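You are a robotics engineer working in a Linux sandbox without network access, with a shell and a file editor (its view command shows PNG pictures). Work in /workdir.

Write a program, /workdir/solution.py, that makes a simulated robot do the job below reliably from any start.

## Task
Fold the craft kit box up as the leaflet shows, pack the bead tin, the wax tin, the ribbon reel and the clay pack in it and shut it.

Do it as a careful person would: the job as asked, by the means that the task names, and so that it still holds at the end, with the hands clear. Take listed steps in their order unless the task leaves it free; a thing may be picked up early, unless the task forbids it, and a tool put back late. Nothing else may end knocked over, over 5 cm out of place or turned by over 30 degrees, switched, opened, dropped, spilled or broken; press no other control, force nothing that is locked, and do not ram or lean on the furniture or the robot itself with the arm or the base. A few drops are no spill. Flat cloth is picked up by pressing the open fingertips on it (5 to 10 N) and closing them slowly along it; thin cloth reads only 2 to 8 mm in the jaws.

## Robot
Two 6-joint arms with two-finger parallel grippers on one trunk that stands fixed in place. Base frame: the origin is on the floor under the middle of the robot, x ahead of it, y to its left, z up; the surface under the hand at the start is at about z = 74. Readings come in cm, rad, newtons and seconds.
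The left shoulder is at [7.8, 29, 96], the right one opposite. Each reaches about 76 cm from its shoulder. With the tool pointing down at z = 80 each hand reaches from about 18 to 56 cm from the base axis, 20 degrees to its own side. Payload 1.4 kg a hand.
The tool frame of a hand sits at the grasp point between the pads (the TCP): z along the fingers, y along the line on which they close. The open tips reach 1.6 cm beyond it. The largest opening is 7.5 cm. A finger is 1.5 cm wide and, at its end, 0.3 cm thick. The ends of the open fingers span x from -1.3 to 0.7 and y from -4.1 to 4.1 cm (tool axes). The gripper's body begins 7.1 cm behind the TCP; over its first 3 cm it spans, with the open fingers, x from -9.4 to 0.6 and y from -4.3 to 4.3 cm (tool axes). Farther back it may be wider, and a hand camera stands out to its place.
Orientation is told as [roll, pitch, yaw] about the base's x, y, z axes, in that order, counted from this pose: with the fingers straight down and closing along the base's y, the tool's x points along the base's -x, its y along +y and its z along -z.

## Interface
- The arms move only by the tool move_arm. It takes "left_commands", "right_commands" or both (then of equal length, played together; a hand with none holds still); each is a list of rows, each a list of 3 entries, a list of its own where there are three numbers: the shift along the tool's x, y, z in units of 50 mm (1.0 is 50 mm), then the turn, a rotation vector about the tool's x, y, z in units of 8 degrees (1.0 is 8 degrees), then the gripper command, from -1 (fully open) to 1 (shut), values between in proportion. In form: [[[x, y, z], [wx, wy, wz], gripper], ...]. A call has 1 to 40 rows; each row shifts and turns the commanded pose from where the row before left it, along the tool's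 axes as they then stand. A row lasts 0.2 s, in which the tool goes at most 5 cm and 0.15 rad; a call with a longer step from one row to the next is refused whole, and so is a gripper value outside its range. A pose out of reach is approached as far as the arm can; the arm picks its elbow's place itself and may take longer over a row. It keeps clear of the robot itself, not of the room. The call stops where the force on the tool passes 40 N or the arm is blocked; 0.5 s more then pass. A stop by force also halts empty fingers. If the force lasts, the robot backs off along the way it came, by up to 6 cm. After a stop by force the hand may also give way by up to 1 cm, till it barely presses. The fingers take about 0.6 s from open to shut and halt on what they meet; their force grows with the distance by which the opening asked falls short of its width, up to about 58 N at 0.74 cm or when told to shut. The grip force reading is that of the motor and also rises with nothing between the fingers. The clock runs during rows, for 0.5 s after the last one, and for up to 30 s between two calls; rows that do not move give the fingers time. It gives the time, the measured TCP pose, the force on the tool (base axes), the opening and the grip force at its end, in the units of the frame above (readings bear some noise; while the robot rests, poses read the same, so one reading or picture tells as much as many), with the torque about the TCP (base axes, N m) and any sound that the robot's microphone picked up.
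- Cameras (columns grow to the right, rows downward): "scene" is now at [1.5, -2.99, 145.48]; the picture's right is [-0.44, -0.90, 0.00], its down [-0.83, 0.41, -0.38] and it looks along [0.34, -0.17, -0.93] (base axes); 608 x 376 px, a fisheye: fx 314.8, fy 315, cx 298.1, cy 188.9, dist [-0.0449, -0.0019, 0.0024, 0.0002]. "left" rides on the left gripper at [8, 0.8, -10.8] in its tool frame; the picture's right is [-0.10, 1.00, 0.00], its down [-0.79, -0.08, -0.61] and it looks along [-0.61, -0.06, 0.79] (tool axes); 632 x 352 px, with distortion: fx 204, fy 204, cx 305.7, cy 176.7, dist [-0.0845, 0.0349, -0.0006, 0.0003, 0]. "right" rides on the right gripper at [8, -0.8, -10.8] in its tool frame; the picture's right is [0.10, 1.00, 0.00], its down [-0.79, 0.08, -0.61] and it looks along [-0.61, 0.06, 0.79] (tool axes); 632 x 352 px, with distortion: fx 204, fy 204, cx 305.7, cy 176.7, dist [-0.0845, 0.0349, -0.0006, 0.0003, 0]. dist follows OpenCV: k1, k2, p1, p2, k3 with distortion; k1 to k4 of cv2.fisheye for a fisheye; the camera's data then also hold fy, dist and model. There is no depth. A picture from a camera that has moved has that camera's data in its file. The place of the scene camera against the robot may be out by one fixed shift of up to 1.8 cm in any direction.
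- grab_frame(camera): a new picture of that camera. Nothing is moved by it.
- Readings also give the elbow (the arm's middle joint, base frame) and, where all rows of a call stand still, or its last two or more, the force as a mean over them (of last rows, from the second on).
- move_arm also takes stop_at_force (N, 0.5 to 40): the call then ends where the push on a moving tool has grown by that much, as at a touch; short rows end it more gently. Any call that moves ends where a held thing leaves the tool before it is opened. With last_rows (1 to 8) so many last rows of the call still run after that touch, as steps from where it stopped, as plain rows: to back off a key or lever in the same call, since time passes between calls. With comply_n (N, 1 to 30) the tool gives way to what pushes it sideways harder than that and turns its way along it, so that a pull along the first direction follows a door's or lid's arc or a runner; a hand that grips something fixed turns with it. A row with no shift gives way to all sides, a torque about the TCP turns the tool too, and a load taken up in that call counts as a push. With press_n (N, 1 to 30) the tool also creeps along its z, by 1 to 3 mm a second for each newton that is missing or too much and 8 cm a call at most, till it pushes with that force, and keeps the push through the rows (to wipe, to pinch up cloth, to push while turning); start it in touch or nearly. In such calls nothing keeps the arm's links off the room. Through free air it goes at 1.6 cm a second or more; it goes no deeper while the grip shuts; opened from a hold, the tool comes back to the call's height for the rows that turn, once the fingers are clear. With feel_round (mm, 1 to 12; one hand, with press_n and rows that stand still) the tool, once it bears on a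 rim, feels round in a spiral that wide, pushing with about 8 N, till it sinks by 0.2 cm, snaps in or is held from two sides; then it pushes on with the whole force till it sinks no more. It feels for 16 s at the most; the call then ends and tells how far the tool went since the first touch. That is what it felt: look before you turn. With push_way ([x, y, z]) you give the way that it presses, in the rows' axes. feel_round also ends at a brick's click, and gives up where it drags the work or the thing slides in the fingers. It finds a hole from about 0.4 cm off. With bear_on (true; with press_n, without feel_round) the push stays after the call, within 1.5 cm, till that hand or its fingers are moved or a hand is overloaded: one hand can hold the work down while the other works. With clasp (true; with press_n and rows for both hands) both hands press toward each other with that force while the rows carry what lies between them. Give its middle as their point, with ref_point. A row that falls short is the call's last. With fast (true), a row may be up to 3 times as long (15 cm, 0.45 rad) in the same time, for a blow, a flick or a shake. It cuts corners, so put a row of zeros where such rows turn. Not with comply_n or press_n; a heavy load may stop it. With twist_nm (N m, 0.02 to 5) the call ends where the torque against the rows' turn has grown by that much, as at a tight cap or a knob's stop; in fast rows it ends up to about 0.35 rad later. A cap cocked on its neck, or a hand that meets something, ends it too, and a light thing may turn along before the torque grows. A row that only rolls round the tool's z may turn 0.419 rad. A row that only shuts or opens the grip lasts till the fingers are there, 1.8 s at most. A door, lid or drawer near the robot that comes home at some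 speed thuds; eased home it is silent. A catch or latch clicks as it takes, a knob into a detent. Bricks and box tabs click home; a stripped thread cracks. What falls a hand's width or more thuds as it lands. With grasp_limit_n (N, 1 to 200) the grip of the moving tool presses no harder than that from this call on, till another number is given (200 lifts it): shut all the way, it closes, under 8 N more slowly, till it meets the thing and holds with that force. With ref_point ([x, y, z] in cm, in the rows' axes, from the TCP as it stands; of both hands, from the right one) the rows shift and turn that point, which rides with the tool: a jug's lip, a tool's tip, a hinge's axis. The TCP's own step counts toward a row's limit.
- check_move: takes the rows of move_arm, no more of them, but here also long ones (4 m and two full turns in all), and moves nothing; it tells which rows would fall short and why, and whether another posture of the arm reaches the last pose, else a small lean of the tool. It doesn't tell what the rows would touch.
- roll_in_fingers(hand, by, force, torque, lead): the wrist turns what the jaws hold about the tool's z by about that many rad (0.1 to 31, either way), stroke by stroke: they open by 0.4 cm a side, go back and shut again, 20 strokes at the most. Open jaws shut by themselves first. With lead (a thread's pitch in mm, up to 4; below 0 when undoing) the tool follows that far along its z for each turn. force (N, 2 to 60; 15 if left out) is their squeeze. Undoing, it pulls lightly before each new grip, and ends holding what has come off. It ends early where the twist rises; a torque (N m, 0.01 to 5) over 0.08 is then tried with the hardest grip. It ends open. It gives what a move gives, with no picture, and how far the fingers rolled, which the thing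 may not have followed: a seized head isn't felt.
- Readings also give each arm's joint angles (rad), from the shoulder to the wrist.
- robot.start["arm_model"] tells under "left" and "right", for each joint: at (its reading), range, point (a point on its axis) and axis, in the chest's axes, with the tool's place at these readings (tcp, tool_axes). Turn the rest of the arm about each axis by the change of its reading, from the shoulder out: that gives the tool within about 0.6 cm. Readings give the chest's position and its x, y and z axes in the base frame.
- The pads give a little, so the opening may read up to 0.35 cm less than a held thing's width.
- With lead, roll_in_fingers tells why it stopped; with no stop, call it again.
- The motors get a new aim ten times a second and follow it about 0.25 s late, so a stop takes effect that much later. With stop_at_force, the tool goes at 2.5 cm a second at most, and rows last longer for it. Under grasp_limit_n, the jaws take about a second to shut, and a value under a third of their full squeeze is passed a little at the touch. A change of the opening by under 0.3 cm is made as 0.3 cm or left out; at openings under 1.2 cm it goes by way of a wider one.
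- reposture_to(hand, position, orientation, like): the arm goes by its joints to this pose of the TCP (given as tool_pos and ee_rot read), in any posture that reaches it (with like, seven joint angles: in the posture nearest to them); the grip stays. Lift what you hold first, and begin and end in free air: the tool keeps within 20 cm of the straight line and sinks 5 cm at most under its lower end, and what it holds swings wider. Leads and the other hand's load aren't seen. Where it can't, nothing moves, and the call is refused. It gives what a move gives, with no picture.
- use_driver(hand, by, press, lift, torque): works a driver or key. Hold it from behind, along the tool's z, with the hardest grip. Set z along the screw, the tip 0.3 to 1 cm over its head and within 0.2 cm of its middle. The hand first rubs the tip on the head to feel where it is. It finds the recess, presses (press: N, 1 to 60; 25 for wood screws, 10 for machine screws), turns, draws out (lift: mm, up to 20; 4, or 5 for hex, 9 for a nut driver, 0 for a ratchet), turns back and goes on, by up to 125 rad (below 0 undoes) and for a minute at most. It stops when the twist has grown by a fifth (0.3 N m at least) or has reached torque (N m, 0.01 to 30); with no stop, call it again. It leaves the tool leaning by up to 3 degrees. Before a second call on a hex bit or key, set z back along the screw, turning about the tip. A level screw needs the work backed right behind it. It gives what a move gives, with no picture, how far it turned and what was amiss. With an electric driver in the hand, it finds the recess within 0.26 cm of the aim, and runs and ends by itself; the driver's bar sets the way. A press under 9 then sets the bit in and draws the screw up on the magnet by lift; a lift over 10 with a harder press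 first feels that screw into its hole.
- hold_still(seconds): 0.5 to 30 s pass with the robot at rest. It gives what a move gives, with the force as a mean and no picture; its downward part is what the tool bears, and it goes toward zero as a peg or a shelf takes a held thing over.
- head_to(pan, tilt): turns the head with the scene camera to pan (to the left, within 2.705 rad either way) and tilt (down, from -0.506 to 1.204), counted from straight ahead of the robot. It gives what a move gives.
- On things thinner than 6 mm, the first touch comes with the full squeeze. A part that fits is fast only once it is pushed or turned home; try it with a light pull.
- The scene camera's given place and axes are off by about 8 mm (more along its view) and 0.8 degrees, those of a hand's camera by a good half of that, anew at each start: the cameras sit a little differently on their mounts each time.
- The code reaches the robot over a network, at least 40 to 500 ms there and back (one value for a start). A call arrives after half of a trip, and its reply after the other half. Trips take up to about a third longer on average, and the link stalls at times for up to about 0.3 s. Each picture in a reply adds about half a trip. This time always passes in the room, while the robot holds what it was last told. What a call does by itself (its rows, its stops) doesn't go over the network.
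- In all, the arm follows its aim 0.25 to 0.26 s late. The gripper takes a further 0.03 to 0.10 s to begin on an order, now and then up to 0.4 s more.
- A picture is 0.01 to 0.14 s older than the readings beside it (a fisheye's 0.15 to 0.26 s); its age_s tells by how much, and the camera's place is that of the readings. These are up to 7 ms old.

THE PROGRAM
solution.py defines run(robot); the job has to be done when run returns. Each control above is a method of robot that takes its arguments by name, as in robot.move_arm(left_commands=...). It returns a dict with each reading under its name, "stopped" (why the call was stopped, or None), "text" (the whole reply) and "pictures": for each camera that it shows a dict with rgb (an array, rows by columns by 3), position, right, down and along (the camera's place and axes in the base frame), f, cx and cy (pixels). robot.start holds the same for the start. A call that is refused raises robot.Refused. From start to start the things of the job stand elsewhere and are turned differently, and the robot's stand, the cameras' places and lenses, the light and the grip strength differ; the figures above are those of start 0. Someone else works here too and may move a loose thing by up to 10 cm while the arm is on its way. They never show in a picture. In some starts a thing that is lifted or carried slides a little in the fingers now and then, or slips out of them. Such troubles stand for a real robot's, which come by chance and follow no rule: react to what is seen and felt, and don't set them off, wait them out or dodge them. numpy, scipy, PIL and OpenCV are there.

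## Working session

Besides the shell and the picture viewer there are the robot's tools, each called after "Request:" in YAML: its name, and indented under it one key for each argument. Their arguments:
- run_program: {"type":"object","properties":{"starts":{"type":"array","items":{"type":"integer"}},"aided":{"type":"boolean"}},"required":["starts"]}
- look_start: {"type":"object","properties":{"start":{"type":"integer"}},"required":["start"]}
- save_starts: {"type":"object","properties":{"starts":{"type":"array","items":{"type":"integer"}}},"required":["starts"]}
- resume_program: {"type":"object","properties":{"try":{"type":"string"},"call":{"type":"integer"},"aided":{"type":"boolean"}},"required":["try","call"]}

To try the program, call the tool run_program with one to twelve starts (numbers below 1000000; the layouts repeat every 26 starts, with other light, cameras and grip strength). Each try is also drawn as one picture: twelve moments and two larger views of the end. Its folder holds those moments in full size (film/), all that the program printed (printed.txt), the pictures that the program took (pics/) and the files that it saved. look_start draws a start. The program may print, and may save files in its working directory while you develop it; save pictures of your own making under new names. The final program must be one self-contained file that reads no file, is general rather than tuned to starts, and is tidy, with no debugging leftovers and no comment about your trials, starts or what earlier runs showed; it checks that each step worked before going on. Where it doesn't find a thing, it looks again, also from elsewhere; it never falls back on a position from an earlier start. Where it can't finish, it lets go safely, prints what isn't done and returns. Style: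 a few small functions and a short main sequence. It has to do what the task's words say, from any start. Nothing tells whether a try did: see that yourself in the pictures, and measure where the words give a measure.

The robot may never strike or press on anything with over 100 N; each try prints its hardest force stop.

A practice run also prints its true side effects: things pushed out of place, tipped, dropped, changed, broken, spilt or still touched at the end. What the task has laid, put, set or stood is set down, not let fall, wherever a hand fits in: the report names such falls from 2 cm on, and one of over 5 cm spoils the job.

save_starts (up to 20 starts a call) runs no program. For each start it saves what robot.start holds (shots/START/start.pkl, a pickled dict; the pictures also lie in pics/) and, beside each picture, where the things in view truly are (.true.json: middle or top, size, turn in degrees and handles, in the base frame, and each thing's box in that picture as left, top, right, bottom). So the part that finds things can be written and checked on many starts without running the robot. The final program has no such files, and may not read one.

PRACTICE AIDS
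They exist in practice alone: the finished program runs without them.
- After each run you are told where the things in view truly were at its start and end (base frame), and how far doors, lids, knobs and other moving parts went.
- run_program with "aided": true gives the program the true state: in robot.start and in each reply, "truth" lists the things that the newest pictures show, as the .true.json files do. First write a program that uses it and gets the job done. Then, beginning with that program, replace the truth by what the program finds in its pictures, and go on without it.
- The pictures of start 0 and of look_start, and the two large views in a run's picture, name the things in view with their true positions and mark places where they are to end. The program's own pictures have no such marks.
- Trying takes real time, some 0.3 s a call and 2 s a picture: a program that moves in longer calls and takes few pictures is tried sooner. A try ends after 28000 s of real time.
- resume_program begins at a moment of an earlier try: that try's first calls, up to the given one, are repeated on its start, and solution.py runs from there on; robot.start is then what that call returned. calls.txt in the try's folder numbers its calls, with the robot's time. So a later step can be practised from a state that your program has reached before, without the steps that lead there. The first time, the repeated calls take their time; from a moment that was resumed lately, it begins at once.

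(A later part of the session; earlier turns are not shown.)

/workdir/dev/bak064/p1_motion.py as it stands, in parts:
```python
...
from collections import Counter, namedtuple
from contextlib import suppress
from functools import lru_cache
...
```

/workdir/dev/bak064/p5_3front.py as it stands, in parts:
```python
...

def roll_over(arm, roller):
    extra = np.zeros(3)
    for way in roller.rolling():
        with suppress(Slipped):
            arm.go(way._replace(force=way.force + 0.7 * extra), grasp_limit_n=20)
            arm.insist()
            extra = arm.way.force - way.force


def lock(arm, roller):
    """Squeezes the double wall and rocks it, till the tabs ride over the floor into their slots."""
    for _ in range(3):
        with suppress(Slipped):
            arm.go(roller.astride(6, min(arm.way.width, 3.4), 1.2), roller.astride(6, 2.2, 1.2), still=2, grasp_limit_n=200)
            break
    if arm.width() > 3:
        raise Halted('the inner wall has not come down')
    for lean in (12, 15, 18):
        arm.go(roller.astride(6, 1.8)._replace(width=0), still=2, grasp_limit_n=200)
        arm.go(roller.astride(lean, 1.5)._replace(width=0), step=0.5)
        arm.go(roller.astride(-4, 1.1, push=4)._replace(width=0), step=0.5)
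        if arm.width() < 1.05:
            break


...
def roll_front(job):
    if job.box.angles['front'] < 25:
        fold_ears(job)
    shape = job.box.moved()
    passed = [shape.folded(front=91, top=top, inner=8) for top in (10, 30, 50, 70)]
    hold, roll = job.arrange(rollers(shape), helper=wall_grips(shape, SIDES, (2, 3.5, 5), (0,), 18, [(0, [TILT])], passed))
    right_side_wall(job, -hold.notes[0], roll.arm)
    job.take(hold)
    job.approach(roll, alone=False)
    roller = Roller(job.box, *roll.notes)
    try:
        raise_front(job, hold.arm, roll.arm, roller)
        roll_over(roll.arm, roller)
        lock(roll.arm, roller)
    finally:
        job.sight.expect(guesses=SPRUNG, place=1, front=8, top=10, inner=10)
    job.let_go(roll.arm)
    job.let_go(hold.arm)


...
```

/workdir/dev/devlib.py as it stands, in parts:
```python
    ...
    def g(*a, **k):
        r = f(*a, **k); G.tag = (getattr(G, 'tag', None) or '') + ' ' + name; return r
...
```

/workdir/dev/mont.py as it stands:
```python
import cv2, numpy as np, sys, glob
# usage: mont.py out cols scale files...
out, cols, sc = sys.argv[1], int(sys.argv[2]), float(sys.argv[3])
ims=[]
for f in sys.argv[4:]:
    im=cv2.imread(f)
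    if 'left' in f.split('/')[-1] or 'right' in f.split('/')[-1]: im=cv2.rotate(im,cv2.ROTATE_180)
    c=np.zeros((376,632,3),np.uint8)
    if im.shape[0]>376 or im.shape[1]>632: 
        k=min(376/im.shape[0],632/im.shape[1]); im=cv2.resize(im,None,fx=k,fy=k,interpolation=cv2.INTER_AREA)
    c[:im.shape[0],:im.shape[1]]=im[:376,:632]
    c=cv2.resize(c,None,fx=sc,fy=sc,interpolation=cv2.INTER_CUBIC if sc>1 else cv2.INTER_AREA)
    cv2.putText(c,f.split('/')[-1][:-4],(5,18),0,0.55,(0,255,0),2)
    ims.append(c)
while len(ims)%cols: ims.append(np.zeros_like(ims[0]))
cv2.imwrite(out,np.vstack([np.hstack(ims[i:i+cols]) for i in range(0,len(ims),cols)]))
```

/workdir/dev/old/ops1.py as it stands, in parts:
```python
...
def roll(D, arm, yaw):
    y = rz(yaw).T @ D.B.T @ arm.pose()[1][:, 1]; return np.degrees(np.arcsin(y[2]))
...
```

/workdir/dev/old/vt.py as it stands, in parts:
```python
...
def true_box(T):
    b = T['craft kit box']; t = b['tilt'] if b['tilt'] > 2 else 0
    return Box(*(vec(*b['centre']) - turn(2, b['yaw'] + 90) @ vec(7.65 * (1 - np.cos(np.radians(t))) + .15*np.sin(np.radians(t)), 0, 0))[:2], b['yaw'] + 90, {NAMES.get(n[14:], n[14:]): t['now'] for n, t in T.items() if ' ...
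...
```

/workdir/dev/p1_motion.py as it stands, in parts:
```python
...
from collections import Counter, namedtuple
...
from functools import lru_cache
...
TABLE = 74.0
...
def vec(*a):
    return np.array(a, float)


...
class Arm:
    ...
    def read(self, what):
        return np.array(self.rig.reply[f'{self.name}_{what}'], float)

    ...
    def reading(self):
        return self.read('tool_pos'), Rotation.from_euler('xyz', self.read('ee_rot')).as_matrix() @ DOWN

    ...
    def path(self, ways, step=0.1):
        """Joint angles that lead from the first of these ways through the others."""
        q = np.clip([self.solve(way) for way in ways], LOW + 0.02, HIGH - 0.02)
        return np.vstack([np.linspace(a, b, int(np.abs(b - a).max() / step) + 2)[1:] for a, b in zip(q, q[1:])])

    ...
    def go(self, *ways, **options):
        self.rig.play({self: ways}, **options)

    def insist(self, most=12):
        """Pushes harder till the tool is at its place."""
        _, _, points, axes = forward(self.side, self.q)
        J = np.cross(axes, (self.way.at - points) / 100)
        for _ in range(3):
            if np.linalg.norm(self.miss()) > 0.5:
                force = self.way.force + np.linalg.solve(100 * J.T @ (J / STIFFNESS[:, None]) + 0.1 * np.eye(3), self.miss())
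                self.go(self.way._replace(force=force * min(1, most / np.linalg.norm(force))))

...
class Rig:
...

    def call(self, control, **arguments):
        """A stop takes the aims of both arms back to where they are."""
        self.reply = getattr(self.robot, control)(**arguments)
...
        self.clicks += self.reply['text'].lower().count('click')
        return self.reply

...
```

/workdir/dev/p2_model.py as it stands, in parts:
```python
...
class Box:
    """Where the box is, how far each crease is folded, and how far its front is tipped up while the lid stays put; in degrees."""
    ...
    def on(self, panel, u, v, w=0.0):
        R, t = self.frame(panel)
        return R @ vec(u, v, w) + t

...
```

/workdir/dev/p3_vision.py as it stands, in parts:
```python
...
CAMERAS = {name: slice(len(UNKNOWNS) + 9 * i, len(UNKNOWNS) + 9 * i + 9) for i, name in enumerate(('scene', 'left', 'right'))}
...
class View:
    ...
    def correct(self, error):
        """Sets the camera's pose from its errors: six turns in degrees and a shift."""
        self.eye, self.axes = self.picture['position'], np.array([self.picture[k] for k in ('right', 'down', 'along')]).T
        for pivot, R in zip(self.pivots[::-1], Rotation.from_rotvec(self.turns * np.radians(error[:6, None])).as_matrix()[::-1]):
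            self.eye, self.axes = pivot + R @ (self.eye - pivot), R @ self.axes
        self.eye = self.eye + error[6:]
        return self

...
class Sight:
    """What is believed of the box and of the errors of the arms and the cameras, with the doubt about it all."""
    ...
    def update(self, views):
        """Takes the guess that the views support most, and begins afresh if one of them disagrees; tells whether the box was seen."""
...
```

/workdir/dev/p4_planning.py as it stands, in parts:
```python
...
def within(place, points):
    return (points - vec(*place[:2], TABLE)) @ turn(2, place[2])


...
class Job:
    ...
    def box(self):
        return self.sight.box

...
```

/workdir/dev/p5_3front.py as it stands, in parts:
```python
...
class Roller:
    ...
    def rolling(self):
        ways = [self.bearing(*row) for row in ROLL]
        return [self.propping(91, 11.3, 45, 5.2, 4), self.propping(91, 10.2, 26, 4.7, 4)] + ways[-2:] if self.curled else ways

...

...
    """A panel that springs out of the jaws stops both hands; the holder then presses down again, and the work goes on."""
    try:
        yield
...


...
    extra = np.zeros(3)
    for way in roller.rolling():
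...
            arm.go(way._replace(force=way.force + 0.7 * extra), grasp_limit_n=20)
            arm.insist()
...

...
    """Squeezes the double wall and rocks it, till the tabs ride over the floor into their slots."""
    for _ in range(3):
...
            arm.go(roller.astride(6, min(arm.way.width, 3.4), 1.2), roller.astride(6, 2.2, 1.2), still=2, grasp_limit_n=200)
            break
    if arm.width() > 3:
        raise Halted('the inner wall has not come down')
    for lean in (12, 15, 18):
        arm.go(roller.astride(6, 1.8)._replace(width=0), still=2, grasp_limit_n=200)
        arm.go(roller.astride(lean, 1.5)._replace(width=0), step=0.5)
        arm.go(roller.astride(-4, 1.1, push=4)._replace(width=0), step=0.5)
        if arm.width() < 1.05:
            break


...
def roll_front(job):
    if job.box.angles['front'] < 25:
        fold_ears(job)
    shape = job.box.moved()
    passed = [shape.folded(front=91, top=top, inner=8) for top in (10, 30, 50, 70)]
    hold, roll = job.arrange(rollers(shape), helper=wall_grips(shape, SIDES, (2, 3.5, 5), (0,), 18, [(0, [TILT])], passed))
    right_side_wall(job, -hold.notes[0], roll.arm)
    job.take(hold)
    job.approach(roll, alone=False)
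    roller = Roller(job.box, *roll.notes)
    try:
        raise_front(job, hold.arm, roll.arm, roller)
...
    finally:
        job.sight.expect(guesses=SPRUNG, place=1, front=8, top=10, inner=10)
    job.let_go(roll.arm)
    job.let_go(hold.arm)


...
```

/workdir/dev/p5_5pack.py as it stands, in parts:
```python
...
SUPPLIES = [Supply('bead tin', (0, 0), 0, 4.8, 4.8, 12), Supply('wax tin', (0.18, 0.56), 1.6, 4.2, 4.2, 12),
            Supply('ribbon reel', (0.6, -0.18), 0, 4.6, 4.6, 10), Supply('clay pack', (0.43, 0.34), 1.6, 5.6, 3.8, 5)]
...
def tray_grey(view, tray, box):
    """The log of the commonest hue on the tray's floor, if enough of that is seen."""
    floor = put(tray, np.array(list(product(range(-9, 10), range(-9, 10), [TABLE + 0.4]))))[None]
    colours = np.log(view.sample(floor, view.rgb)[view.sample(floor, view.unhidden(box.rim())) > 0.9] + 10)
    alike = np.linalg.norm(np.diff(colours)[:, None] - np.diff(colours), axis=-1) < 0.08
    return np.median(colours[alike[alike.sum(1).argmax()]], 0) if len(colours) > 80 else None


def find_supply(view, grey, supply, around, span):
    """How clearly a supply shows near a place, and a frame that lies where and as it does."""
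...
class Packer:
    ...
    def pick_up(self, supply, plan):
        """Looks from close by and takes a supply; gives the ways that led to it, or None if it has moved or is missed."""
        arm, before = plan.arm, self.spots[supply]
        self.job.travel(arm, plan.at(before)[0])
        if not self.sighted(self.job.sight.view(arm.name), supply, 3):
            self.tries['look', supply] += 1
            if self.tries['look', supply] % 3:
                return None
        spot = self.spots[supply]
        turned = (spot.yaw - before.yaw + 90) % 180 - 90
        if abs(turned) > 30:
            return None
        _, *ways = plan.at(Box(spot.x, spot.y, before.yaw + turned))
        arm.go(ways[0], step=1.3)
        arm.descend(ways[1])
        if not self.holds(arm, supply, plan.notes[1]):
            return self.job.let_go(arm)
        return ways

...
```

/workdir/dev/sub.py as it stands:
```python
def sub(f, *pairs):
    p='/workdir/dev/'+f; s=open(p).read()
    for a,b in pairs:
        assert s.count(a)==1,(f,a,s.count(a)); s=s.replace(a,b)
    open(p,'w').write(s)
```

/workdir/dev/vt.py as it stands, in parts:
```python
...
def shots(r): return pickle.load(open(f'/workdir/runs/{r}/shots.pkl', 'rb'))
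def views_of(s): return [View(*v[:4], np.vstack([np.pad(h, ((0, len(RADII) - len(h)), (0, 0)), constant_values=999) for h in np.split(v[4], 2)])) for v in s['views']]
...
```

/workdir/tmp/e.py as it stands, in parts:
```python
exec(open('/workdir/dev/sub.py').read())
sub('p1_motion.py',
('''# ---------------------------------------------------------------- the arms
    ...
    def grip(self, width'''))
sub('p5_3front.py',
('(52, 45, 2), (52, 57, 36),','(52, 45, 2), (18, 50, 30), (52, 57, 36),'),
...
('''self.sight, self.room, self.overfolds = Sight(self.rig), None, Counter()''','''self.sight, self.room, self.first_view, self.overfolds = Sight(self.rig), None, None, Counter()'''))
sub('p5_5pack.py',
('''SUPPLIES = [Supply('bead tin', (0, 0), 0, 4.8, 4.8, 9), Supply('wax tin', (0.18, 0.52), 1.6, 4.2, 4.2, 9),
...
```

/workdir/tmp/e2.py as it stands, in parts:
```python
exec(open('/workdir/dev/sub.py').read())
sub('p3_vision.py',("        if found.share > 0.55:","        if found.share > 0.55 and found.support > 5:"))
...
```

```bash
cd /workdir; sed -n '1,/^class Arm/p' dev/p1_motion.py | head -40; cat > tmp/e3.py <<'E'
exec(open('/workdir/dev/sub.py').read())
sub('p1_motion.py',
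("""    def call(self, control, **arguments):
        self.reply = getattr(self.robot, control)(**arguments)
""","""    def call(self, control, **arguments):
        \"\"\"A stop takes the aims of both arms back to where they are.\"\"\"
        self.reply = getattr(self.robot, control)(**arguments)
        for arm in self.arms * bool(self.reply['stopped']):
            arm.aim = arm.reading()
"""),
("from contextlib import suppress","from contextlib import contextmanager, suppress"))
sub('p5_3front.py',
("""def roll_over(arm, roller):
    extra = np.zeros(3)
    for way in roller.rolling():
        with suppress(Slipped):
""","""@contextmanager
def held_by(holder):
    \"\"\"A panel that springs out of the jaws stops both hands; the holder then presses down again, and the work goes on.\"\"\"
    try:
        yield
    except Slipped:
        holder.go(holder.way)


def roll_over(holder, arm, roller):
    extra = np.zeros(3)
    for way in roller.rolling():
        with held_by(holder):
"""),
("def lock(arm, roller):","def lock(holder, arm, roller):"),
("""    for _ in range(3):
        with suppress(Slipped):
""","""    for _ in range(3):
        with held_by(holder):
"""),
("roll_over(roll.arm, roller)","roll_over(hold.arm, roll.arm, roller)"),
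("lock(roll.arm, roller)","lock(hold.arm, roll.arm, roller)"))
E
python3 tmp/e3.py; grep -n "held_by\|bool(self.reply" dev/p*.py; R=runs/064_start31; ls $R/seek* | tr '\n' ' '; python3 dev/mont.py tmp/m.png 2 1.0 $R/seek463r.jpg $R/seek507r.jpg $(ls runs/064_start38/seek6[23]*l.jpg | head -2); sed -n '/== down/,/== pack/p' runs/064_start38/log.txt | grep -v "look" | cut -c1-150 | tail -n 16
```

```text
"""Folds the craft kit box as its leaflet shows, packs the four supplies in it and shuts it."""
from collections import Counter, namedtuple
from contextlib import suppress
from functools import lru_cache
from itertools import product

import cv2
import numpy as np
from scipy.optimize import least_squares
from scipy.spatial import ConvexHull
from scipy.spatial.transform import Rotation

TABLE = 74.0
DOWN = np.diag([-1.0, 1.0, -1.0])
TIP = np.array([-0.3, 0.0, 1.6])
WRIST = np.array([-4.4, 0.0, -16.63])
UPPER, FORE, LINK, BEND = 26.4, 25.225, 7.4, 0.2402
LOW = np.array([-2.5, -1.5, 0.45, -1.53, 0.05, -2.05])
HIGH = np.array([2.5, 2.03, 3.0, 1.53, 3.09, 2.05])
STIFFNESS = np.array([80.0, 80, 80, 10, 10, 10])
PLAY = np.radians([0.25, 1.15, 0.95, 0.9, 0.6, 0.9])
LEAD = 11.5
MOUNT = 17.5, 88.0
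OPEN = 7.5
Z = np.array([0.0, 0.0, 1.0])

# A point of the tool (off) is to be at a place (at), turned as R, with this opening, pushing with this force.
Way = namedtuple('Way', 'at R off width force')


class Failed(Exception):
    """A step could not be done."""


class Halted(Exception):
    """A move was stopped, or a hand did not get to where it should."""


class Slipped(Halted):
    """A move was stopped because the jaws lost what they bore on."""
dev/p1_motion.py:242:        for arm in self.arms * bool(self.reply['stopped']):
dev/p5_3front.py:86:def held_by(holder):
dev/p5_3front.py:97:        with held_by(holder):
dev/p5_3front.py:106:        with held_by(holder):
runs/064_start31/seek453s.jpg runs/064_start31/seek463r.jpg runs/064_start31/seek465s.jpg runs/064_start31/seek467r.jpg runs/064_start31/seek469s.jpg runs/064_start31/seek471r.jpg runs/064_start31/seek487s.jpg runs/064_start31/seek489r.jpg runs/064_start31/seek505s.jpg runs/064_start31/seek507r.jpg runs/064_start31/seek509s.jpg runs/064_start31/seek511r.jpg runs/064_start31/seek513s.jpg runs/064_start31/seek515r.jpg runs/064_start31/seek531s.jpg runs/064_start31/seek533r.jpg runs/064_start31/seek549s.jpg    close True 3.7,-3.2 16
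   lies 3.3,-3.7 (3.6, -3.4) 3.3,-3.6,1.2
   sighted 609 right wax tin 3 True 34.9,-26.3,0.0 true 35.4,-26.7,75.3 y142
 pick c613 wax tin r2 (20, 4.2) True w4.1
 lay c622 wax tin (-2.2, 3.4) True
   close True -2.7,4.3 16
   lies -2.6,3.3 (-2.2, 3.4) -2.5,3.2,1.2
   sighted 629 left ribbon reel 3 True 33.3,-12.5,0.0 true 33.4,-12.8,75.3 y147
 pick c634 ribbon reel l3 (20, 4.6) False w3.0
   sighted 638 left ribbon reel 3 True 35.5,-17.9,0.0 true 35.7,-17.8,75.3 y148
 pick c642 ribbon reel l5 (30, 4.6) True w4.9
 lay c656 ribbon reel (3.6, 3.4) True
   close True 3.0,2.8 0
   lies 2.2,3.4 (3.6, 3.4) 2.1,3.2,1.2
   items 3.3,-3.5,1.2 -2.7,3.2,1.2 2.1,3.2,1.2 -3.0,-2.8,1.2
== pack c661 t1552 real 1745
```

View /workdir/tmp/m.png

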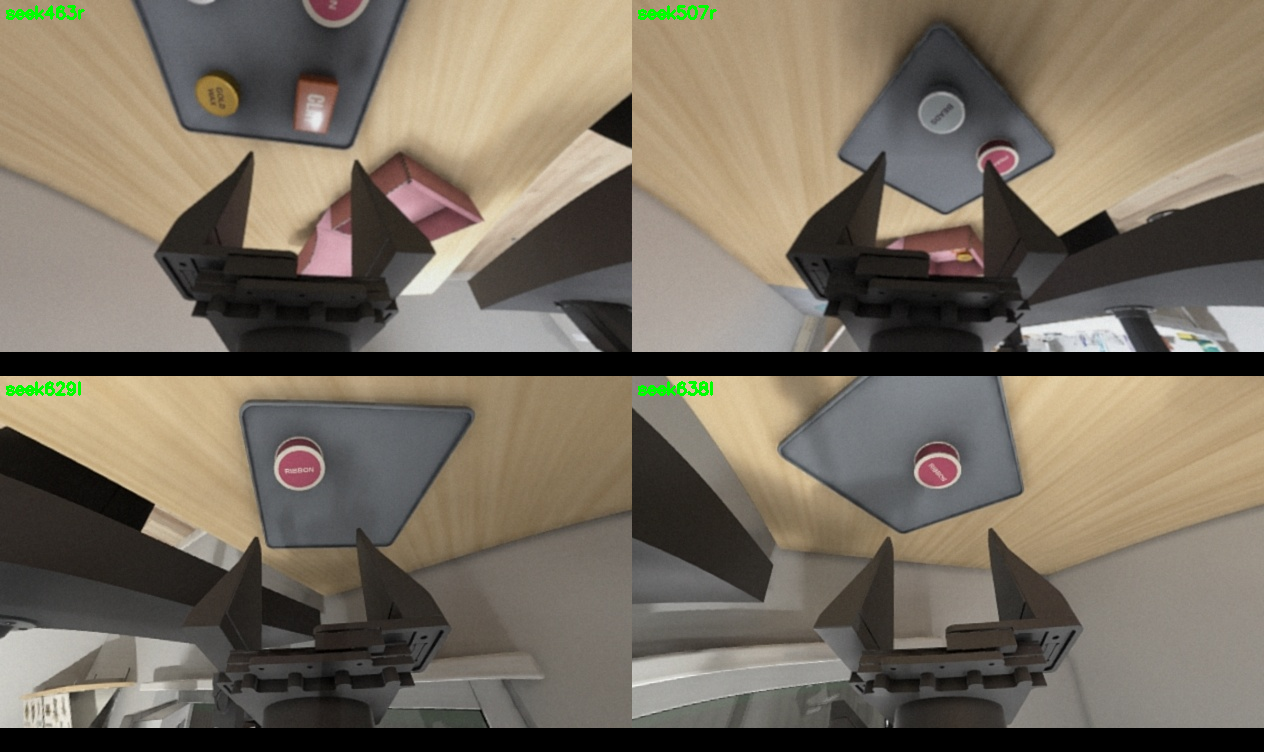

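```bash
cd /workdir; cat > tmp/s2.py <<'E'
exec(open('/workdir/dev/vt.py').read())
import os
rows=[]
for r in sorted(os.listdir('runs')):
    if r[:3] not in ('062','063','064') or not os.path.exists(f'runs/{r}/shots.pkl'): continue
    for s in shots(r):
        if 'seek' not in s or s['view'][0]=='scene': continue
        v=views_of(dict(views=[s['view']]))[0].correct(s['errors'][CAMERAS[s['view'][0]]])
        if v.eye[2]>TABLE+30: continue
        grey=tray_grey(v,s['tray'],Box(*s['box']))
        if grey is None: continue
        aim=v.eye+v.axes[:,2]*(TABLE-v.eye[2])/v.axes[2,2]
        on=[x for x in SUPPLIES if x.name in s['T'] and s['T'][x.name]['when']>=s['seek']-1 and np.abs(within(s['tray'],vec(*s['T'][x.name]['centre'])))[:2].max()<10]
        if not on: continue
        x=min(on,key=lambda x:np.linalg.norm((vec(*s['T'][x.name]['centre'])-v.eye)[:2])); c=s['T'][x.name]['centre']
        sc,b=find_supply(v,grey,x,Box(c[0],c[1],0),3)
        # the same supply sought where it is not
        fs=[]
        for d in ((7,0),(-7,0),(0,7),(0,-7)):
            fs.append(find_supply(v,grey,x,Box(c[0]+d[0],c[1]+d[1],0),3)[0])
        rows.append((x.name,sc,np.hypot(b.x-c[0],b.y-c[1]),max(fs),r,s['seek']))
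for x in SUPPLIES:
    R=[r for r in rows if r[0]==x.name]
    print(x.name,len(R),'low',[(round(float(r[1]),3),round(float(r[2]),1),r[4][1:3]+r[4][9:],r[5]) for r in sorted(R,key=lambda r:r[1])[:6]],'false',np.sort([r[3] for r in R])[-6:].round(3))
E
python3 tmp/s2.py; awk '$1>=628 && $1<=636' runs/064_start38/moves.txt | cut -c1-150; echo; awk '$1>=458 && $1<=462' runs/064_start36/moves.txt | cut -c1-190; grep -B3 -A3 "STOP 460" runs/064_start36/log.txt | cut -c1-140;  echo; awk '$1>=662 && $1<=668' runs/064_start23/moves.txt | cut -c1-190; tail -n 12 runs/064_start23/log.txt | cut -c1-150
```

```text
bead tin 19 low [(0.04, 3.0, '6423', 600), (0.052, 2.0, '6436', 515), (0.058, 1.2, '6431', 489), (0.062, 1.5, '6431', 515), (0.064, 1.5, '6431', 507), (0.064, 1.5, '6431', 511)] false [0.  0.  0.  0.1 0.1 0.1]
wax tin 22 low [(0.003, 3.0, '634', 409), (0.005, 1.5, '6438', 591), (0.028, 3.0, '6325', 521), (0.041, 2.4, '6324', 603), (0.181, 1.0, '6445', 520), (0.187, 0.8, '631', 484)] false [0.  0.  0.  0.  0.1 0.1]
ribbon reel 43 low [(0.0, 9.9, '630', 535), (0.0, 9.9, '6311', 432), (0.0, 9.9, '6311', 496), (0.0, 9.9, '6317', 534), (0.0, 9.9, '6318', 471), (0.0, 9.9, '6417', 497)] false [0.  0.1 0.1 0.1 0.1 0.1]
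clay pack 13 low [(0.184, 1.3, '6436', 497), (0.185, 1.6, '6432', 502), (0.195, 0.7, '631', 468), (0.195, 0.3, '6314', 510), (0.199, 1.1, '6445', 557), (0.202, 0.6, '630', 519)] false [0.1 0.1 0.1 0.1 0.1 0.1]
628 l rows 26 t1482.9 at 33.3,-13.1,84.7 miss 0.0,-0.2,0.1 lead 0.1,-0.5,-0.6 1 deg want 0,0,0 F -2,2,-0 w7.5/7.5 g0 [34.9 14.8 y-17] 
630 l rows 5 t1485.1 at 33.6,-11.8,78.5 miss 0.0,0.1,-0.1 lead -0.2,0.3,-1.3 1 deg want 0,0,0 F 1,0,1 w7.5/7.5 g0 [34.9 14.8 y-17] 
631 l rows 2 t1486.2 at 33.6,-12.0,77.1 miss 0.1,0.1,-0.1 lead -0.4,0.2,-1.3 1 deg want 0,0,0 F -1,0,1 w7.5/7.5 g0 [34.9 14.8 y-17] 
632 l rows 3 t1487.6 at 33.1,-12.0,75.0 miss -0.0,0.7,0.4 lead -1.0,0.4,-2.7 2 deg want 0,0,-2 F 0,2,6 w7.5/7.5 g0 [34.9 14.8 y-17] 
633 l rows 5 t1494.2 at 33.4,-12.5,75.0 miss 0.2,0.1,0.4 lead -1.2,0.9,-2.7 3 deg want 0,0,-2 F 1,1,7 w0.0/0.0 g6 [34.9 14.8 y-17] 
634 l rows 8 t1496.8 at 34.2,-10.6,79.8 miss -0.0,0.2,-0.4 lead 0.2,-0.3,1.5 2 deg want 0,0,0 F 0,0,-1 w3.0/3.0 g0 [34.9 14.8 y-17] 
635 l rows 28 t1503.2 at 28.7,27.9,98.1 miss -0.3,-0.1,0.1 lead -0.5,0.4,0.0 1 deg want 0,0,0 F 2,-1,2 w3.0/3.0 g0 [34.9 14.8 y-17] 

458 l rows 4 t983.3 at 38.8,9.3,74.2 miss 0.5,0.1,-0.1 lead 0.6,1.0,-7.1 6 deg want 0,0,-24 F -1,1,26 w6.2/4.9 g13 [30.5 33.0 y-61 t24] 
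459 l rows 22 t988.3 at 39.3,8.7,73.9 miss 0.6,0.2,-0.4 lead -6.8,6.0,-6.7 21 deg want -2,4,-24 F 2,-7,16 w4.3/4.3 g6 [30.4 33.0 y-61 t24] tk54
460 l rows 6 t990.6 at 40.7,7.6,75.0 miss 2.0,-1.0,0.7 lead -7.9,7.4,-7.4 27 deg want -2,4,-24 F 1,1,6 w3.2/3.1 g8 [30.1 33.7 y-61 t25] tk43
462 l rows 2 t992.5 at 42.0,5.5,77.2 miss 0.6,-1.0,1.3 lead -0.6,1.0,-1.2 4 deg want 0,0,0 F 1,-1,3 w7.5/7.5 g0 [30.1 33.6 y-61 t24] tk24
 catch c445 t941 #88 [30.4 33.5 y-62] rw74
 overfold c454 t964 #90 [30.4 33.4 y-61] rw94
   plans l15:(-4,1,-10)
   STOP 460 stopped in row 6 (left hand): the arm was blocked; the commanded pose is now the measured one
   blame l 0.5,1.0,1.3,0.9,1.4,1.1
   HALTED c460 stopped in row 6 (le
   STOP 461 stopped (left hand): the held thing left the tool; the commanded pose is now the measured one

662 r rows 5 t1514.0 at 37.9,8.4,80.4 miss 0.5,-0.4,-0.4 lead -0.3,0.7,1.7 2 deg want 0,0,0 F -0,1,-1 w0.0/0.0 g33 [37.2 11.3 y-75] 
666 r rows 13 t1518.3 at 35.4,13.3,78.6 miss -0.1,-1.0,-0.5 lead -1.4,-2.7,-7.1 9 deg want -0,0,-14 F -1,-1,-0 w0.0/0.0 g0 [37.1 11.0 y-76] 
 swung c653 [38.0 9.6 y-75] B90 L52 rbe90
   look 143 lrs True -0.8,-0.1,0.5,0.0 {'rbe': '81/90'}
 tucked c659 #143 37.4,10.4,-73.5 [38.2 10.8 y-74] L83 tk107
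   look 144 lrs True -0.8,-0.2,0.8,0.0 {'tk': '90/83', 'rbe': '81/89'}
   STOP 666 stopped in row 10 (right hand): the force on the tool passed its limit at 40 N (the readings are from after the stop); t
   blame r 0.1,0.9,1.4,0.9,1.3,0.4
   HALTED c666 stopped in row 10 (r
   look 145 s True -0.8,-0.3,0.5,0.0 {'tk': '90/83', 'rbe': '81/89'}
   seen 87.5+92.0
== shut c675 t1532 real 1802
last [36.9 10.2 y-76] B88 L95 tk83
end real 1803
```

```bash
cd /workdir; cat > tmp/e4.py <<'E'
exec(open('/workdir/dev/sub.py').read())
sub('p5_5pack.py',
("""            self.tries['look', supply] += 1
""","""            arm.failures.append(arm.q)
            self.tries['look', supply] += 1
"""))
E
python3 tmp/e4.py; cat dev/mall.sh; grep -n "Sight\|def " dev/mock.py | head -30; cat dev/mk.sh; cat tmp/whole.txt
```

```text
#!/bin/bash
cd /workdir; python3 dev/mock.py "$1" $(seq 0 12) > tmp/m1.txt 2>&1 & python3 dev/mock.py "$1" $(seq 13 25) > tmp/m2.txt 2>&1; wait; cat tmp/m1.txt tmp/m2.txt
7:    def __init__(s, st):
10:    def out(s):
13:    def note(s, k, v, *more):
15:    def move_arm(s, left_commands=None, right_commands=None, **o):
31:    def reposture_to(s, hand, position, orientation): s.pose[hand] = vec(*position), Rotation.from_euler('xyz', orientation).as_matrix() @ DOWN; return s.out()
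32:    def head_to(s, **k): return s.out()
33:    def hold_still(s, **k): return s.out()
34:def mock_look(s, *arms, scene=True):
40:def sl(s, plan, goal): s.notes.append('>%s%.0f(%d,%d,%d)' % (plan.arm.name[0], plan.cost, goal.x, goal.y, goal.yaw)); s.rig.robot.tag = 'slide'; _sl(s, plan, goal); s.sight.box = s.box.changed(dict(zip(('x', 'y', 'yaw'), NOISE * s.rng.normal(0, (.7, .7, 1.5)))))
41:def ar(s, *a, **k):
45:def mock_sighted(s, view, supply, span):
49:Sight.view = lambda s, c: None
53:def pu(s, supply, plan): s.rig.robot.thick = plan.notes[1]; s.rig.robot.tag = 'pick'; s.job.notes.append('%s:%s%.0f/%d' % (supply.name[0], plan.arm.name[0], plan.cost, plan.notes[0])); return _pu(s, supply, plan)
54:def ld(s, *a): s.rig.robot.tag = 'lay'; s.rig.robot.zs = []; r = _ld(s, *a); z = np.array(s.rig.robot.zs); s.job.notes.append('hi%d/%d^%.0f' % ((z > 79.5).sum(), len(z), z.max() - 74)); s.rig.robot.thick = .3; return r
57:def dt(s, spot): s.job.notes.append('DRAW'); s.rig.robot.tag = 'draw'; _dt(s, spot)
62:def seat_tabs(job): _st(job); job.rig.clicks = 2
63:def mock(st, **angles):
#!/bin/bash
# mk.sh exp.py [checkpoint.pkl ...]
cd /workdir/dev; cat p[0-5]_*.py truth.py devlib.py > ../solution.py; x=$1; shift; cd /workdir
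python3 - "$@" >> solution.py <<'PY'
import sys, base64, pickle, os
cps = {}
for f in sys.argv[1:]:
    d = open(f, 'rb').read(); n = pickle.loads(d)['n']; run = os.path.dirname(f)
    t = [float(l.split()[1]) for l in open(run + '/calls.txt') if l.split()[0] == str(n)][0]
    cps[t] = base64.b64encode(d).decode(); print('resume', os.path.basename(run), n, t, file=sys.stderr)
print('CP=%r' % (cps or None))
PY
cat dev/$x >> solution.py; python3 -m py_compile solution.py
raise_flaps(job, SIDES.values(), 86); job.notes.append('|'); fold_ears(job); job.notes.append('|'); fold_front(job); job.notes.append('|'); crease_back(job); job.notes.append('|'); fold_lid_flaps(job); job.notes.append('|'); set_down(job); job.notes.append('|'); pack_supplies(job); job.notes.append('|'); shut_lid(job)
```

```bash
cd /workdir; timeout 300 python3 dev/mock.py "$(cat tmp/whole.txt)" 9 2>&1 | cut -c1-600 | tail -n 5; cat > tmp/t0.py <<'E'
exec(open('/workdir/dev/vt.py').read())
# the survey's first fit, replayed
for r in ('064_start29','064_start36','063_start0','064_start23'):
    s=shots(r)[0]; g=Sight(type('R',(),dict(arms=()))); vs=views_of(s); ok=g.update(vs); b=true_box(s['T'])
    print(r,ok,'%.1f %.1f %.1f'%(g.box.x-b.x,g.box.y-b.y,g.box.yaw-b.yaw), np.sqrt(np.diag(g.doubt))[:3])
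E
python3 tmp/t0.py; bash dev/mk.sh x3.py
```

```text
9 (35,16,2) l0 l0 >l0(34,18,-8) l0 l0 | >l0(34,12,22) r0+l7+l4 >l0(49,21,32) l0+r11+r4 >l0(40,18,-38) r0+l8+l4 >l0(34,21,-28) l0+r11+r16 | >l0(49,12,12) l2+r6 l0 | >l1(46,12,62) l22 | >l0(52,12,122) l4 l4 >l0(49,12,122) l4 l4 l2 l2 l4 | | >r0(46,15,122) r8 c:r5/30 hi7/33^9 l0 b:l1/10 hi6/32^8 l1 w:l0/10 hi6/43^8 l2 r:l5/30 hi9/28^9 | >l0(37,12,112) r0+l0 | c277 t834 p148 cpu34/5
064_start29 True 0.4 1.1 0.6 [0.5 0.6 0.8]
064_start36 True -0.0 -0.7 -1.7 [0.6 0.5 0.8]
063_start0 True -1.0 -1.3 -0.3 [0.5 0.6 0.8]
064_start23 True 0.1 -0.2 -0.0 [0.5 0.6 0.8]
```

Request:
run_program:
  starts: [29,33,35,39,41,42,47,48,26,27,40,50]
  aided: true

```text
start 29: the program ran to its end; ended at 1383 s after 690 calls; force stops 1, the hardest at 40 N; side effects: none; picture: runs/065_start29/film.png
truly, at the start (base frame, cm): craft kit box middle [29.7, 14.2, 74.1], turned -42.0 degrees; bead tin middle [65.9, -14.6, 75.3], turned 92.0 degrees; craft kit box inside top [29.8, 14.3, 74.3], turned -42.0 degrees; wax tin middle [65.6, -5.1, 75.3], turned 92.0 degrees; ribbon reel middle [56.3, -15.0, 75.3], turned 92.0 degrees; clay pack middle [56.0, -5.4, 75.3], turned 92.0 degrees; craft kit box right side middle [38.0, 6.9, 74.1], turned to 0.0 degrees (shut 90.0, open 0.0); craft kit box front wall middle [23.0, 6.7, 74.1], turned to -0.0 degrees (shut 90.0, open 0.0); craft kit box right front ear middle [31.1, -0.8, 74.1], turned to -0.0 degrees (shut 90.0, open 0.0); craft kit box back wall middle [36.4, 21.8, 74.1], turned to -0.0 degrees (shut 90.0, open 0.0); craft kit box wall top middle [21.2, 4.6, 74.1], turned to -0.0 degrees (shut 90.0, open 0.0); craft kit box right back ear middle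 [44.6, 14.4, 74.1], turned to 0.0 degrees (shut 90.0, open 0.0); craft kit box left side middle [21.4, 21.6, 74.1], turned to 0.0 degrees (shut 90.0, open 0.0); craft kit box inner wall middle [19.4, 2.6, 74.1], turned to -0.0 degrees (shut 90.0, open 0.0); craft kit box left back ear middle [28.1, 29.0, 74.1], turned to 0.0 degrees (shut 90.0, open 0.0); craft kit box lid middle [42.7, 28.9, 74.1], turned to -0.0 degrees (shut 90.0, open 0.0)
truly, at the end (base frame, cm): craft kit box middle [39.6, 10.2, 74.1], turned 155.0 degrees; craft kit box right side middle [31.7, 13.8, 76.6], turned to 89.8 degrees (shut 90.0, open 0.0); craft kit box right lid wing middle [32.1, 13.1, 76.8], turned to 96.3 degrees (shut 90.0, open 0.0); craft kit box wall top middle [42.7, 16.8, 79.0], turned to 88.9 degrees (shut 90.0, open 0.0); craft kit box front wall middle [42.8, 17.1, 76.6], turned to 89.4 degrees (shut 90.0, open 0.0); craft kit box inner wall middle [42.5, 16.5, 76.6], turned to 90.2 degrees (shut 90.0, open 0.0); craft kit box lid flap middle [42.3, 16.1, 76.4], turned to 84.8 degrees (shut 90.0, open 0.0); craft kit box lid middle [39.3, 9.5, 78.6], turned to 94.9 degrees (shut 90.0, open 0.0); craft kit box right back ear middle [31.1, 6.0, 76.6], turned to 89.4 degrees (shut 90.0, open 0.0); craft kit box back wall middle [36.3, 3.1, 76.6], turned to 87.6 degrees (shut 90.0, open 0.0); craft kit box left side middle [47.4, 6.5, 76.6], turned to 89.7 degrees (shut 90.0, open 0.0); box folding leaflet middle [17.7, 59.6, 87.3], turned -42.0 degrees
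truly, parts that move: craft kit box right side turns from 90 (shut) to 0 (open) degrees: 0 at the start, 0 to 147.4 on the way, 89.8 at the end; craft kit box front wall turns from 90 (shut) to 0 (open) degrees: -0 at the start, -0.2 to 91.6 on the way, 89.4 at the end; craft kit box right front ear turns from 90 (shut) to 0 (open) degrees: -0 at the start, -24.4 to 165.6 on the way, 89.6 at the end; craft kit box back wall turns from 90 (shut) to 0 (open) degrees: -0 at the start, -0.8 to 90.5 on the way, 87.6 at the end; craft kit box wall top turns from 90 (shut) to 0 (open) degrees: -0 at the start, -0 to 89.3 on the way, 88.9 at the end; craft kit box right back ear turns from 90 (shut) to 0 (open) degrees: 0 at the start, -24.5 to 168 on the way, 89.4 at the end; craft kit box left side turns from 90 (shut) to 0 (open) degrees: 0 at the start, 0 to 144.9 on the way, 89.7 at the end; craft kit box inner wall turns from 90 (shut) to 0 (open) degrees: -0 at the start, -0 to 110 on the way, 90.2 at the end

start 33: the program ran to its end; ended at 1551 s after 632 calls; force stops 0; side effects: none; picture: runs/065_start33/film.png
truly, at the start (base frame, cm): craft kit box middle [35.3, 19.2, 74.1], turned -98.0 degrees; bead tin middle [50.0, -12.3, 75.3], turned -149.0 degrees; craft kit box inside top [35.4, 19.1, 74.3], turned -98.0 degrees; wax tin middle [41.7, -17.2, 75.3], turned -149.0 degrees; ribbon reel middle [54.9, -20.5, 75.3], turned -149.0 degrees; clay pack middle [46.6, -25.4, 75.3], turned -149.0 degrees; craft kit box right side middle [33.7, 8.2, 74.1], turned to 0.0 degrees (shut 90.0, open 0.0); craft kit box right front ear middle [23.6, 9.6, 74.1], turned to -0.0 degrees (shut 90.0, open 0.0); craft kit box right back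 ear middle [43.7, 6.8, 74.1], turned to 0.0 degrees (shut 90.0, open 0.0); craft kit box front wall middle [25.3, 20.6, 74.1], turned to -0.0 degrees (shut 90.0, open 0.0); craft kit box wall top middle [22.6, 20.9, 74.1], turned to -0.0 degrees (shut 90.0, open 0.0); craft kit box back wall middle [45.3, 17.7, 74.1], turned to -0.0 degrees (shut 90.0, open 0.0); craft kit box inner wall middle [19.9, 21.3, 74.1], turned to 0.0 degrees (shut 90.0, open 0.0); supplies tray middle [48.3, -18.9, 74.5], turned -149.0 degrees; craft kit box right lid wing middle [53.6, 6.4, 74.1], turned to 0.0 degrees (shut 90.0, open 0.0); craft kit box left side middle [36.8, 30.1, 74.1], turned to 0.0 degrees (shut 90.0, open 0.0)
truly, at the end (base frame, cm): craft kit box middle [37.0, 9.2, 74.1], turned 7.0 degrees; craft kit box inside top [37.0, 9.4, 74.3], turned 7.0 degrees; craft kit box left back ear middle [30.2, 15.5, 76.6], turned to 96.2 degrees (shut 90.0, open 0.0); craft kit box back wall middle [36.1, 16.9, 76.6], turned to 88.3 degrees (shut 90.0, open 0.0); craft kit box lid middle [37.0, 9.9, 79.0], turned to 91.5 degrees (shut 90.0, open 0.0); craft kit box left lid wing middle [29.0, 8.6, 77.2], turned to 93.9 degrees (shut 90.0, open 0.0); craft kit box left side middle [28.4, 8.2, 76.6], turned to 89.1 degrees (shut 90.0, open 0.0); craft kit box right side middle [45.7, 10.3, 76.6], turned to 89.1 degrees (shut 90.0, open 0.0); supplies tray middle [48.4, -18.8, 74.5], turned -149.0 degrees; craft kit box inner wall middle [38.2, -0.5, 79.6], turned to 48.9 degrees (shut 90.0, open 0.0); craft kit box wall top middle [38.4, -2.1, 77.6], turned to 45.2 degrees (shut 90.0, open 0.0); craft kit box lid flap middle [37.8, 2.4, 77.1], turned to 80.1 degrees (shut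 90.0, open 0.0); craft kit box left front ear middle [32.2, 1.0, 76.6], turned to 85.3 degrees (shut 90.0, open 0.0); craft kit box front wall middle [38.2, -0.2, 75.7], turned to 40.0 degrees (shut 90.0, open 0.0); craft kit box right front ear middle [43.7, 2.4, 76.6], turned to 85.3 degrees (shut 90.0, open 0.0); box folding leaflet middle [54.9, 57.1, 87.3], turned -89.0 degrees
truly, parts that move: craft kit box right side turns from 90 (shut) to 0 (open) degrees: 0 at the start, 0 to 146.2 on the way, 89.1 at the end; craft kit box right front ear turns from 90 (shut) to 0 (open) degrees: -0 at the start, -25.8 to 161.9 on the way, 85.3 at the end; craft kit box right back ear turns from 90 (shut) to 0 (open) degrees: 0 at the start, -25.8 to 164.4 on the way, 99.2 at the end; craft kit box front wall turns from 90 (shut) to 0 (open) degrees: -0 at the start, -0 to 90.7 on the way, 40 at the end; craft kit box wall top turns from 90 (shut) to 0 (open) degrees: -0 at the start, -0 to 97.6 on the way, 45.2 at the end; craft kit box back wall turns from 90 (shut) to 0 (open) degrees: -0 at the start, -1.2 to 92.4 on the way, 88.3 at the end; craft kit box inner wall turns from 90 (shut) to 0 (open) degrees: 0 at the start, 0 to 108.6 on the way, 48.9 at the end; craft kit box right lid wing turns from 90 (shut) to 0 (open) degrees: 0 at the start, 0 to 171 on the way, 91.7 at the end

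start 35: the program ran to its end; ended at 1763 s after 794 calls; force stops 1, the hardest at 40 N; side effects: none; picture: runs/065_start35/film.png
truly, at the start (base frame, cm): craft kit box middle [35.2, 16.8, 74.1], turned -88.0 degrees; bead tin middle [40.4, -6.2, 75.3], turned -148.0 degrees; craft kit box inside top [35.4, 16.8, 74.3], turned -88.0 degrees; wax tin middle [32.3, -11.3, 75.3], turned -148.0 degrees; ribbon reel middle [45.5, -14.4, 75.3], turned -148.0 degrees; clay pack middle [37.3, -19.4, 75.3], turned -148.0 degrees; supplies tray middle [38.9, -12.8, 74.5], turned -148.0 degrees; craft kit box right front ear middle [25.4, 5.3, 74.1], turned to -0.0 degrees (shut 90.0, open 0.0); craft kit box front wall middle [25.2, 16.4, 74.1], turned to -0.0 degrees (shut 90.0, open 0.0); craft kit box wall top middle [22.4, 16.3, 74.1], turned to -0.0 degrees (shut 90.0, open 0.0); craft kit box inner wall middle [19.7, 16.2, 74.1], turned to 0.0 degrees (shut 90.0, open 0.0); craft kit box right side middle [35.7, 5.7, 74.1], turned to 0.0 degrees (shut 90.0, open 0.0); craft kit box left front ear middle [24.6, 27.4, 74.1], turned to -0.0 degrees (shut 90.0, open 0.0); craft kit box right back ear middle [45.7, 6.1, 74.1], turned to 0.0 degrees (shut 90.0, open 0.0); craft kit box left side middle [34.8, 27.8, 74.1], turned to 0.0 degrees (shut 90.0, open 0.0); craft kit box back wall middle [45.3, 17.2, 74.1], turned to -0.0 degrees (shut 90.0, open 0.0)
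truly, at the end (base frame, cm): craft kit box middle [31.1, 15.2, 74.1], turned 10.0 degrees; craft kit box inside top [31.0, 15.3, 74.3], turned 10.0 degrees; craft kit box back wall middle [29.7, 22.8, 76.6], turned to 87.5 degrees (shut 90.0, open 0.0); craft kit box left back ear middle [23.9, 21.4, 76.6], turned to 89.4 degrees (shut 90.0, open 0.0); craft kit box lid middle [31.0, 15.8, 78.7], turned to 94.6 degrees (shut 90.0, open 0.0); craft kit box left lid wing middle [23.2, 14.2, 76.9], turned to 97.6 degrees (shut 90.0, open 0.0); craft kit box right lid wing middle [38.9, 17.0, 76.8], turned to 94.0 degrees (shut 90.0, open 0.0); craft kit box left side middle [22.5, 13.6, 76.6], turned to 89.7 degrees (shut 90.0, open 0.0); craft kit box right side middle [39.6, 16.7, 76.6], turned to 89.7 degrees (shut 90.0, open 0.0); craft kit box wall top middle [32.4, 7.9, 79.0], turned to 87.1 degrees (shut 90.0, open 0.0); craft kit box lid flap middle [32.2, 8.7, 76.4], turned to 85.1 degrees (shut 90.0, open 0.0); craft kit box inner wall middle [32.3, 8.3, 76.6], turned to 92.1 degrees (shut 90.0, open 0.0); craft kit box front wall middle [32.4, 7.6, 76.6], turned to 89.4 degrees (shut 90.0, open 0.0); supplies tray middle [37.2, -10.9, 74.5], turned -149.0 degrees; box folding leaflet middle [54.1, 60.3, 87.3], turned -92.0 degrees
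truly, parts that move: craft kit box right front ear turns from 90 (shut) to 0 (open) degrees: -0 at the start, -19.8 to 168.1 on the way, 89.6 at the end; craft kit box front wall turns from 90 (shut) to 0 (open) degrees: -0 at the start, -0.6 to 90.9 on the way, 89.4 at the end; craft kit box wall top turns from 90 (shut) to 0 (open) degrees: -0 at the start, -0 to 91.6 on the way, 87.1 at the end; craft kit box inner wall turns from 90 (shut) to 0 (open) degrees: 0 at the start, -4.8 to 109.3 on the way, 92.1 at the end; craft kit box right side turns from 90 (shut) to 0 (open) degrees: 0 at the start, 0 to 144.8 on the way, 89.7 at the end; craft kit box left front ear turns from 90 (shut) to 0 (open) degrees: -0 at the start, -13.3 to 160.9 on the way, 89.6 at the end; craft kit box right back ear turns from 90 (shut) to 0 (open) degrees: 0 at the start, -19.8 to 161.7 on the way, 89.9 at the end; craft kit box left side turns from 90 (shut) to 0 (open) degrees: 0 at the start, 0 to 141.5 on the way, 89.7 at the end

start 39: the program ran to its end; ended at 1140 s after 564 calls; force stops 0; side effects: none; picture: runs/065_start39/film.png
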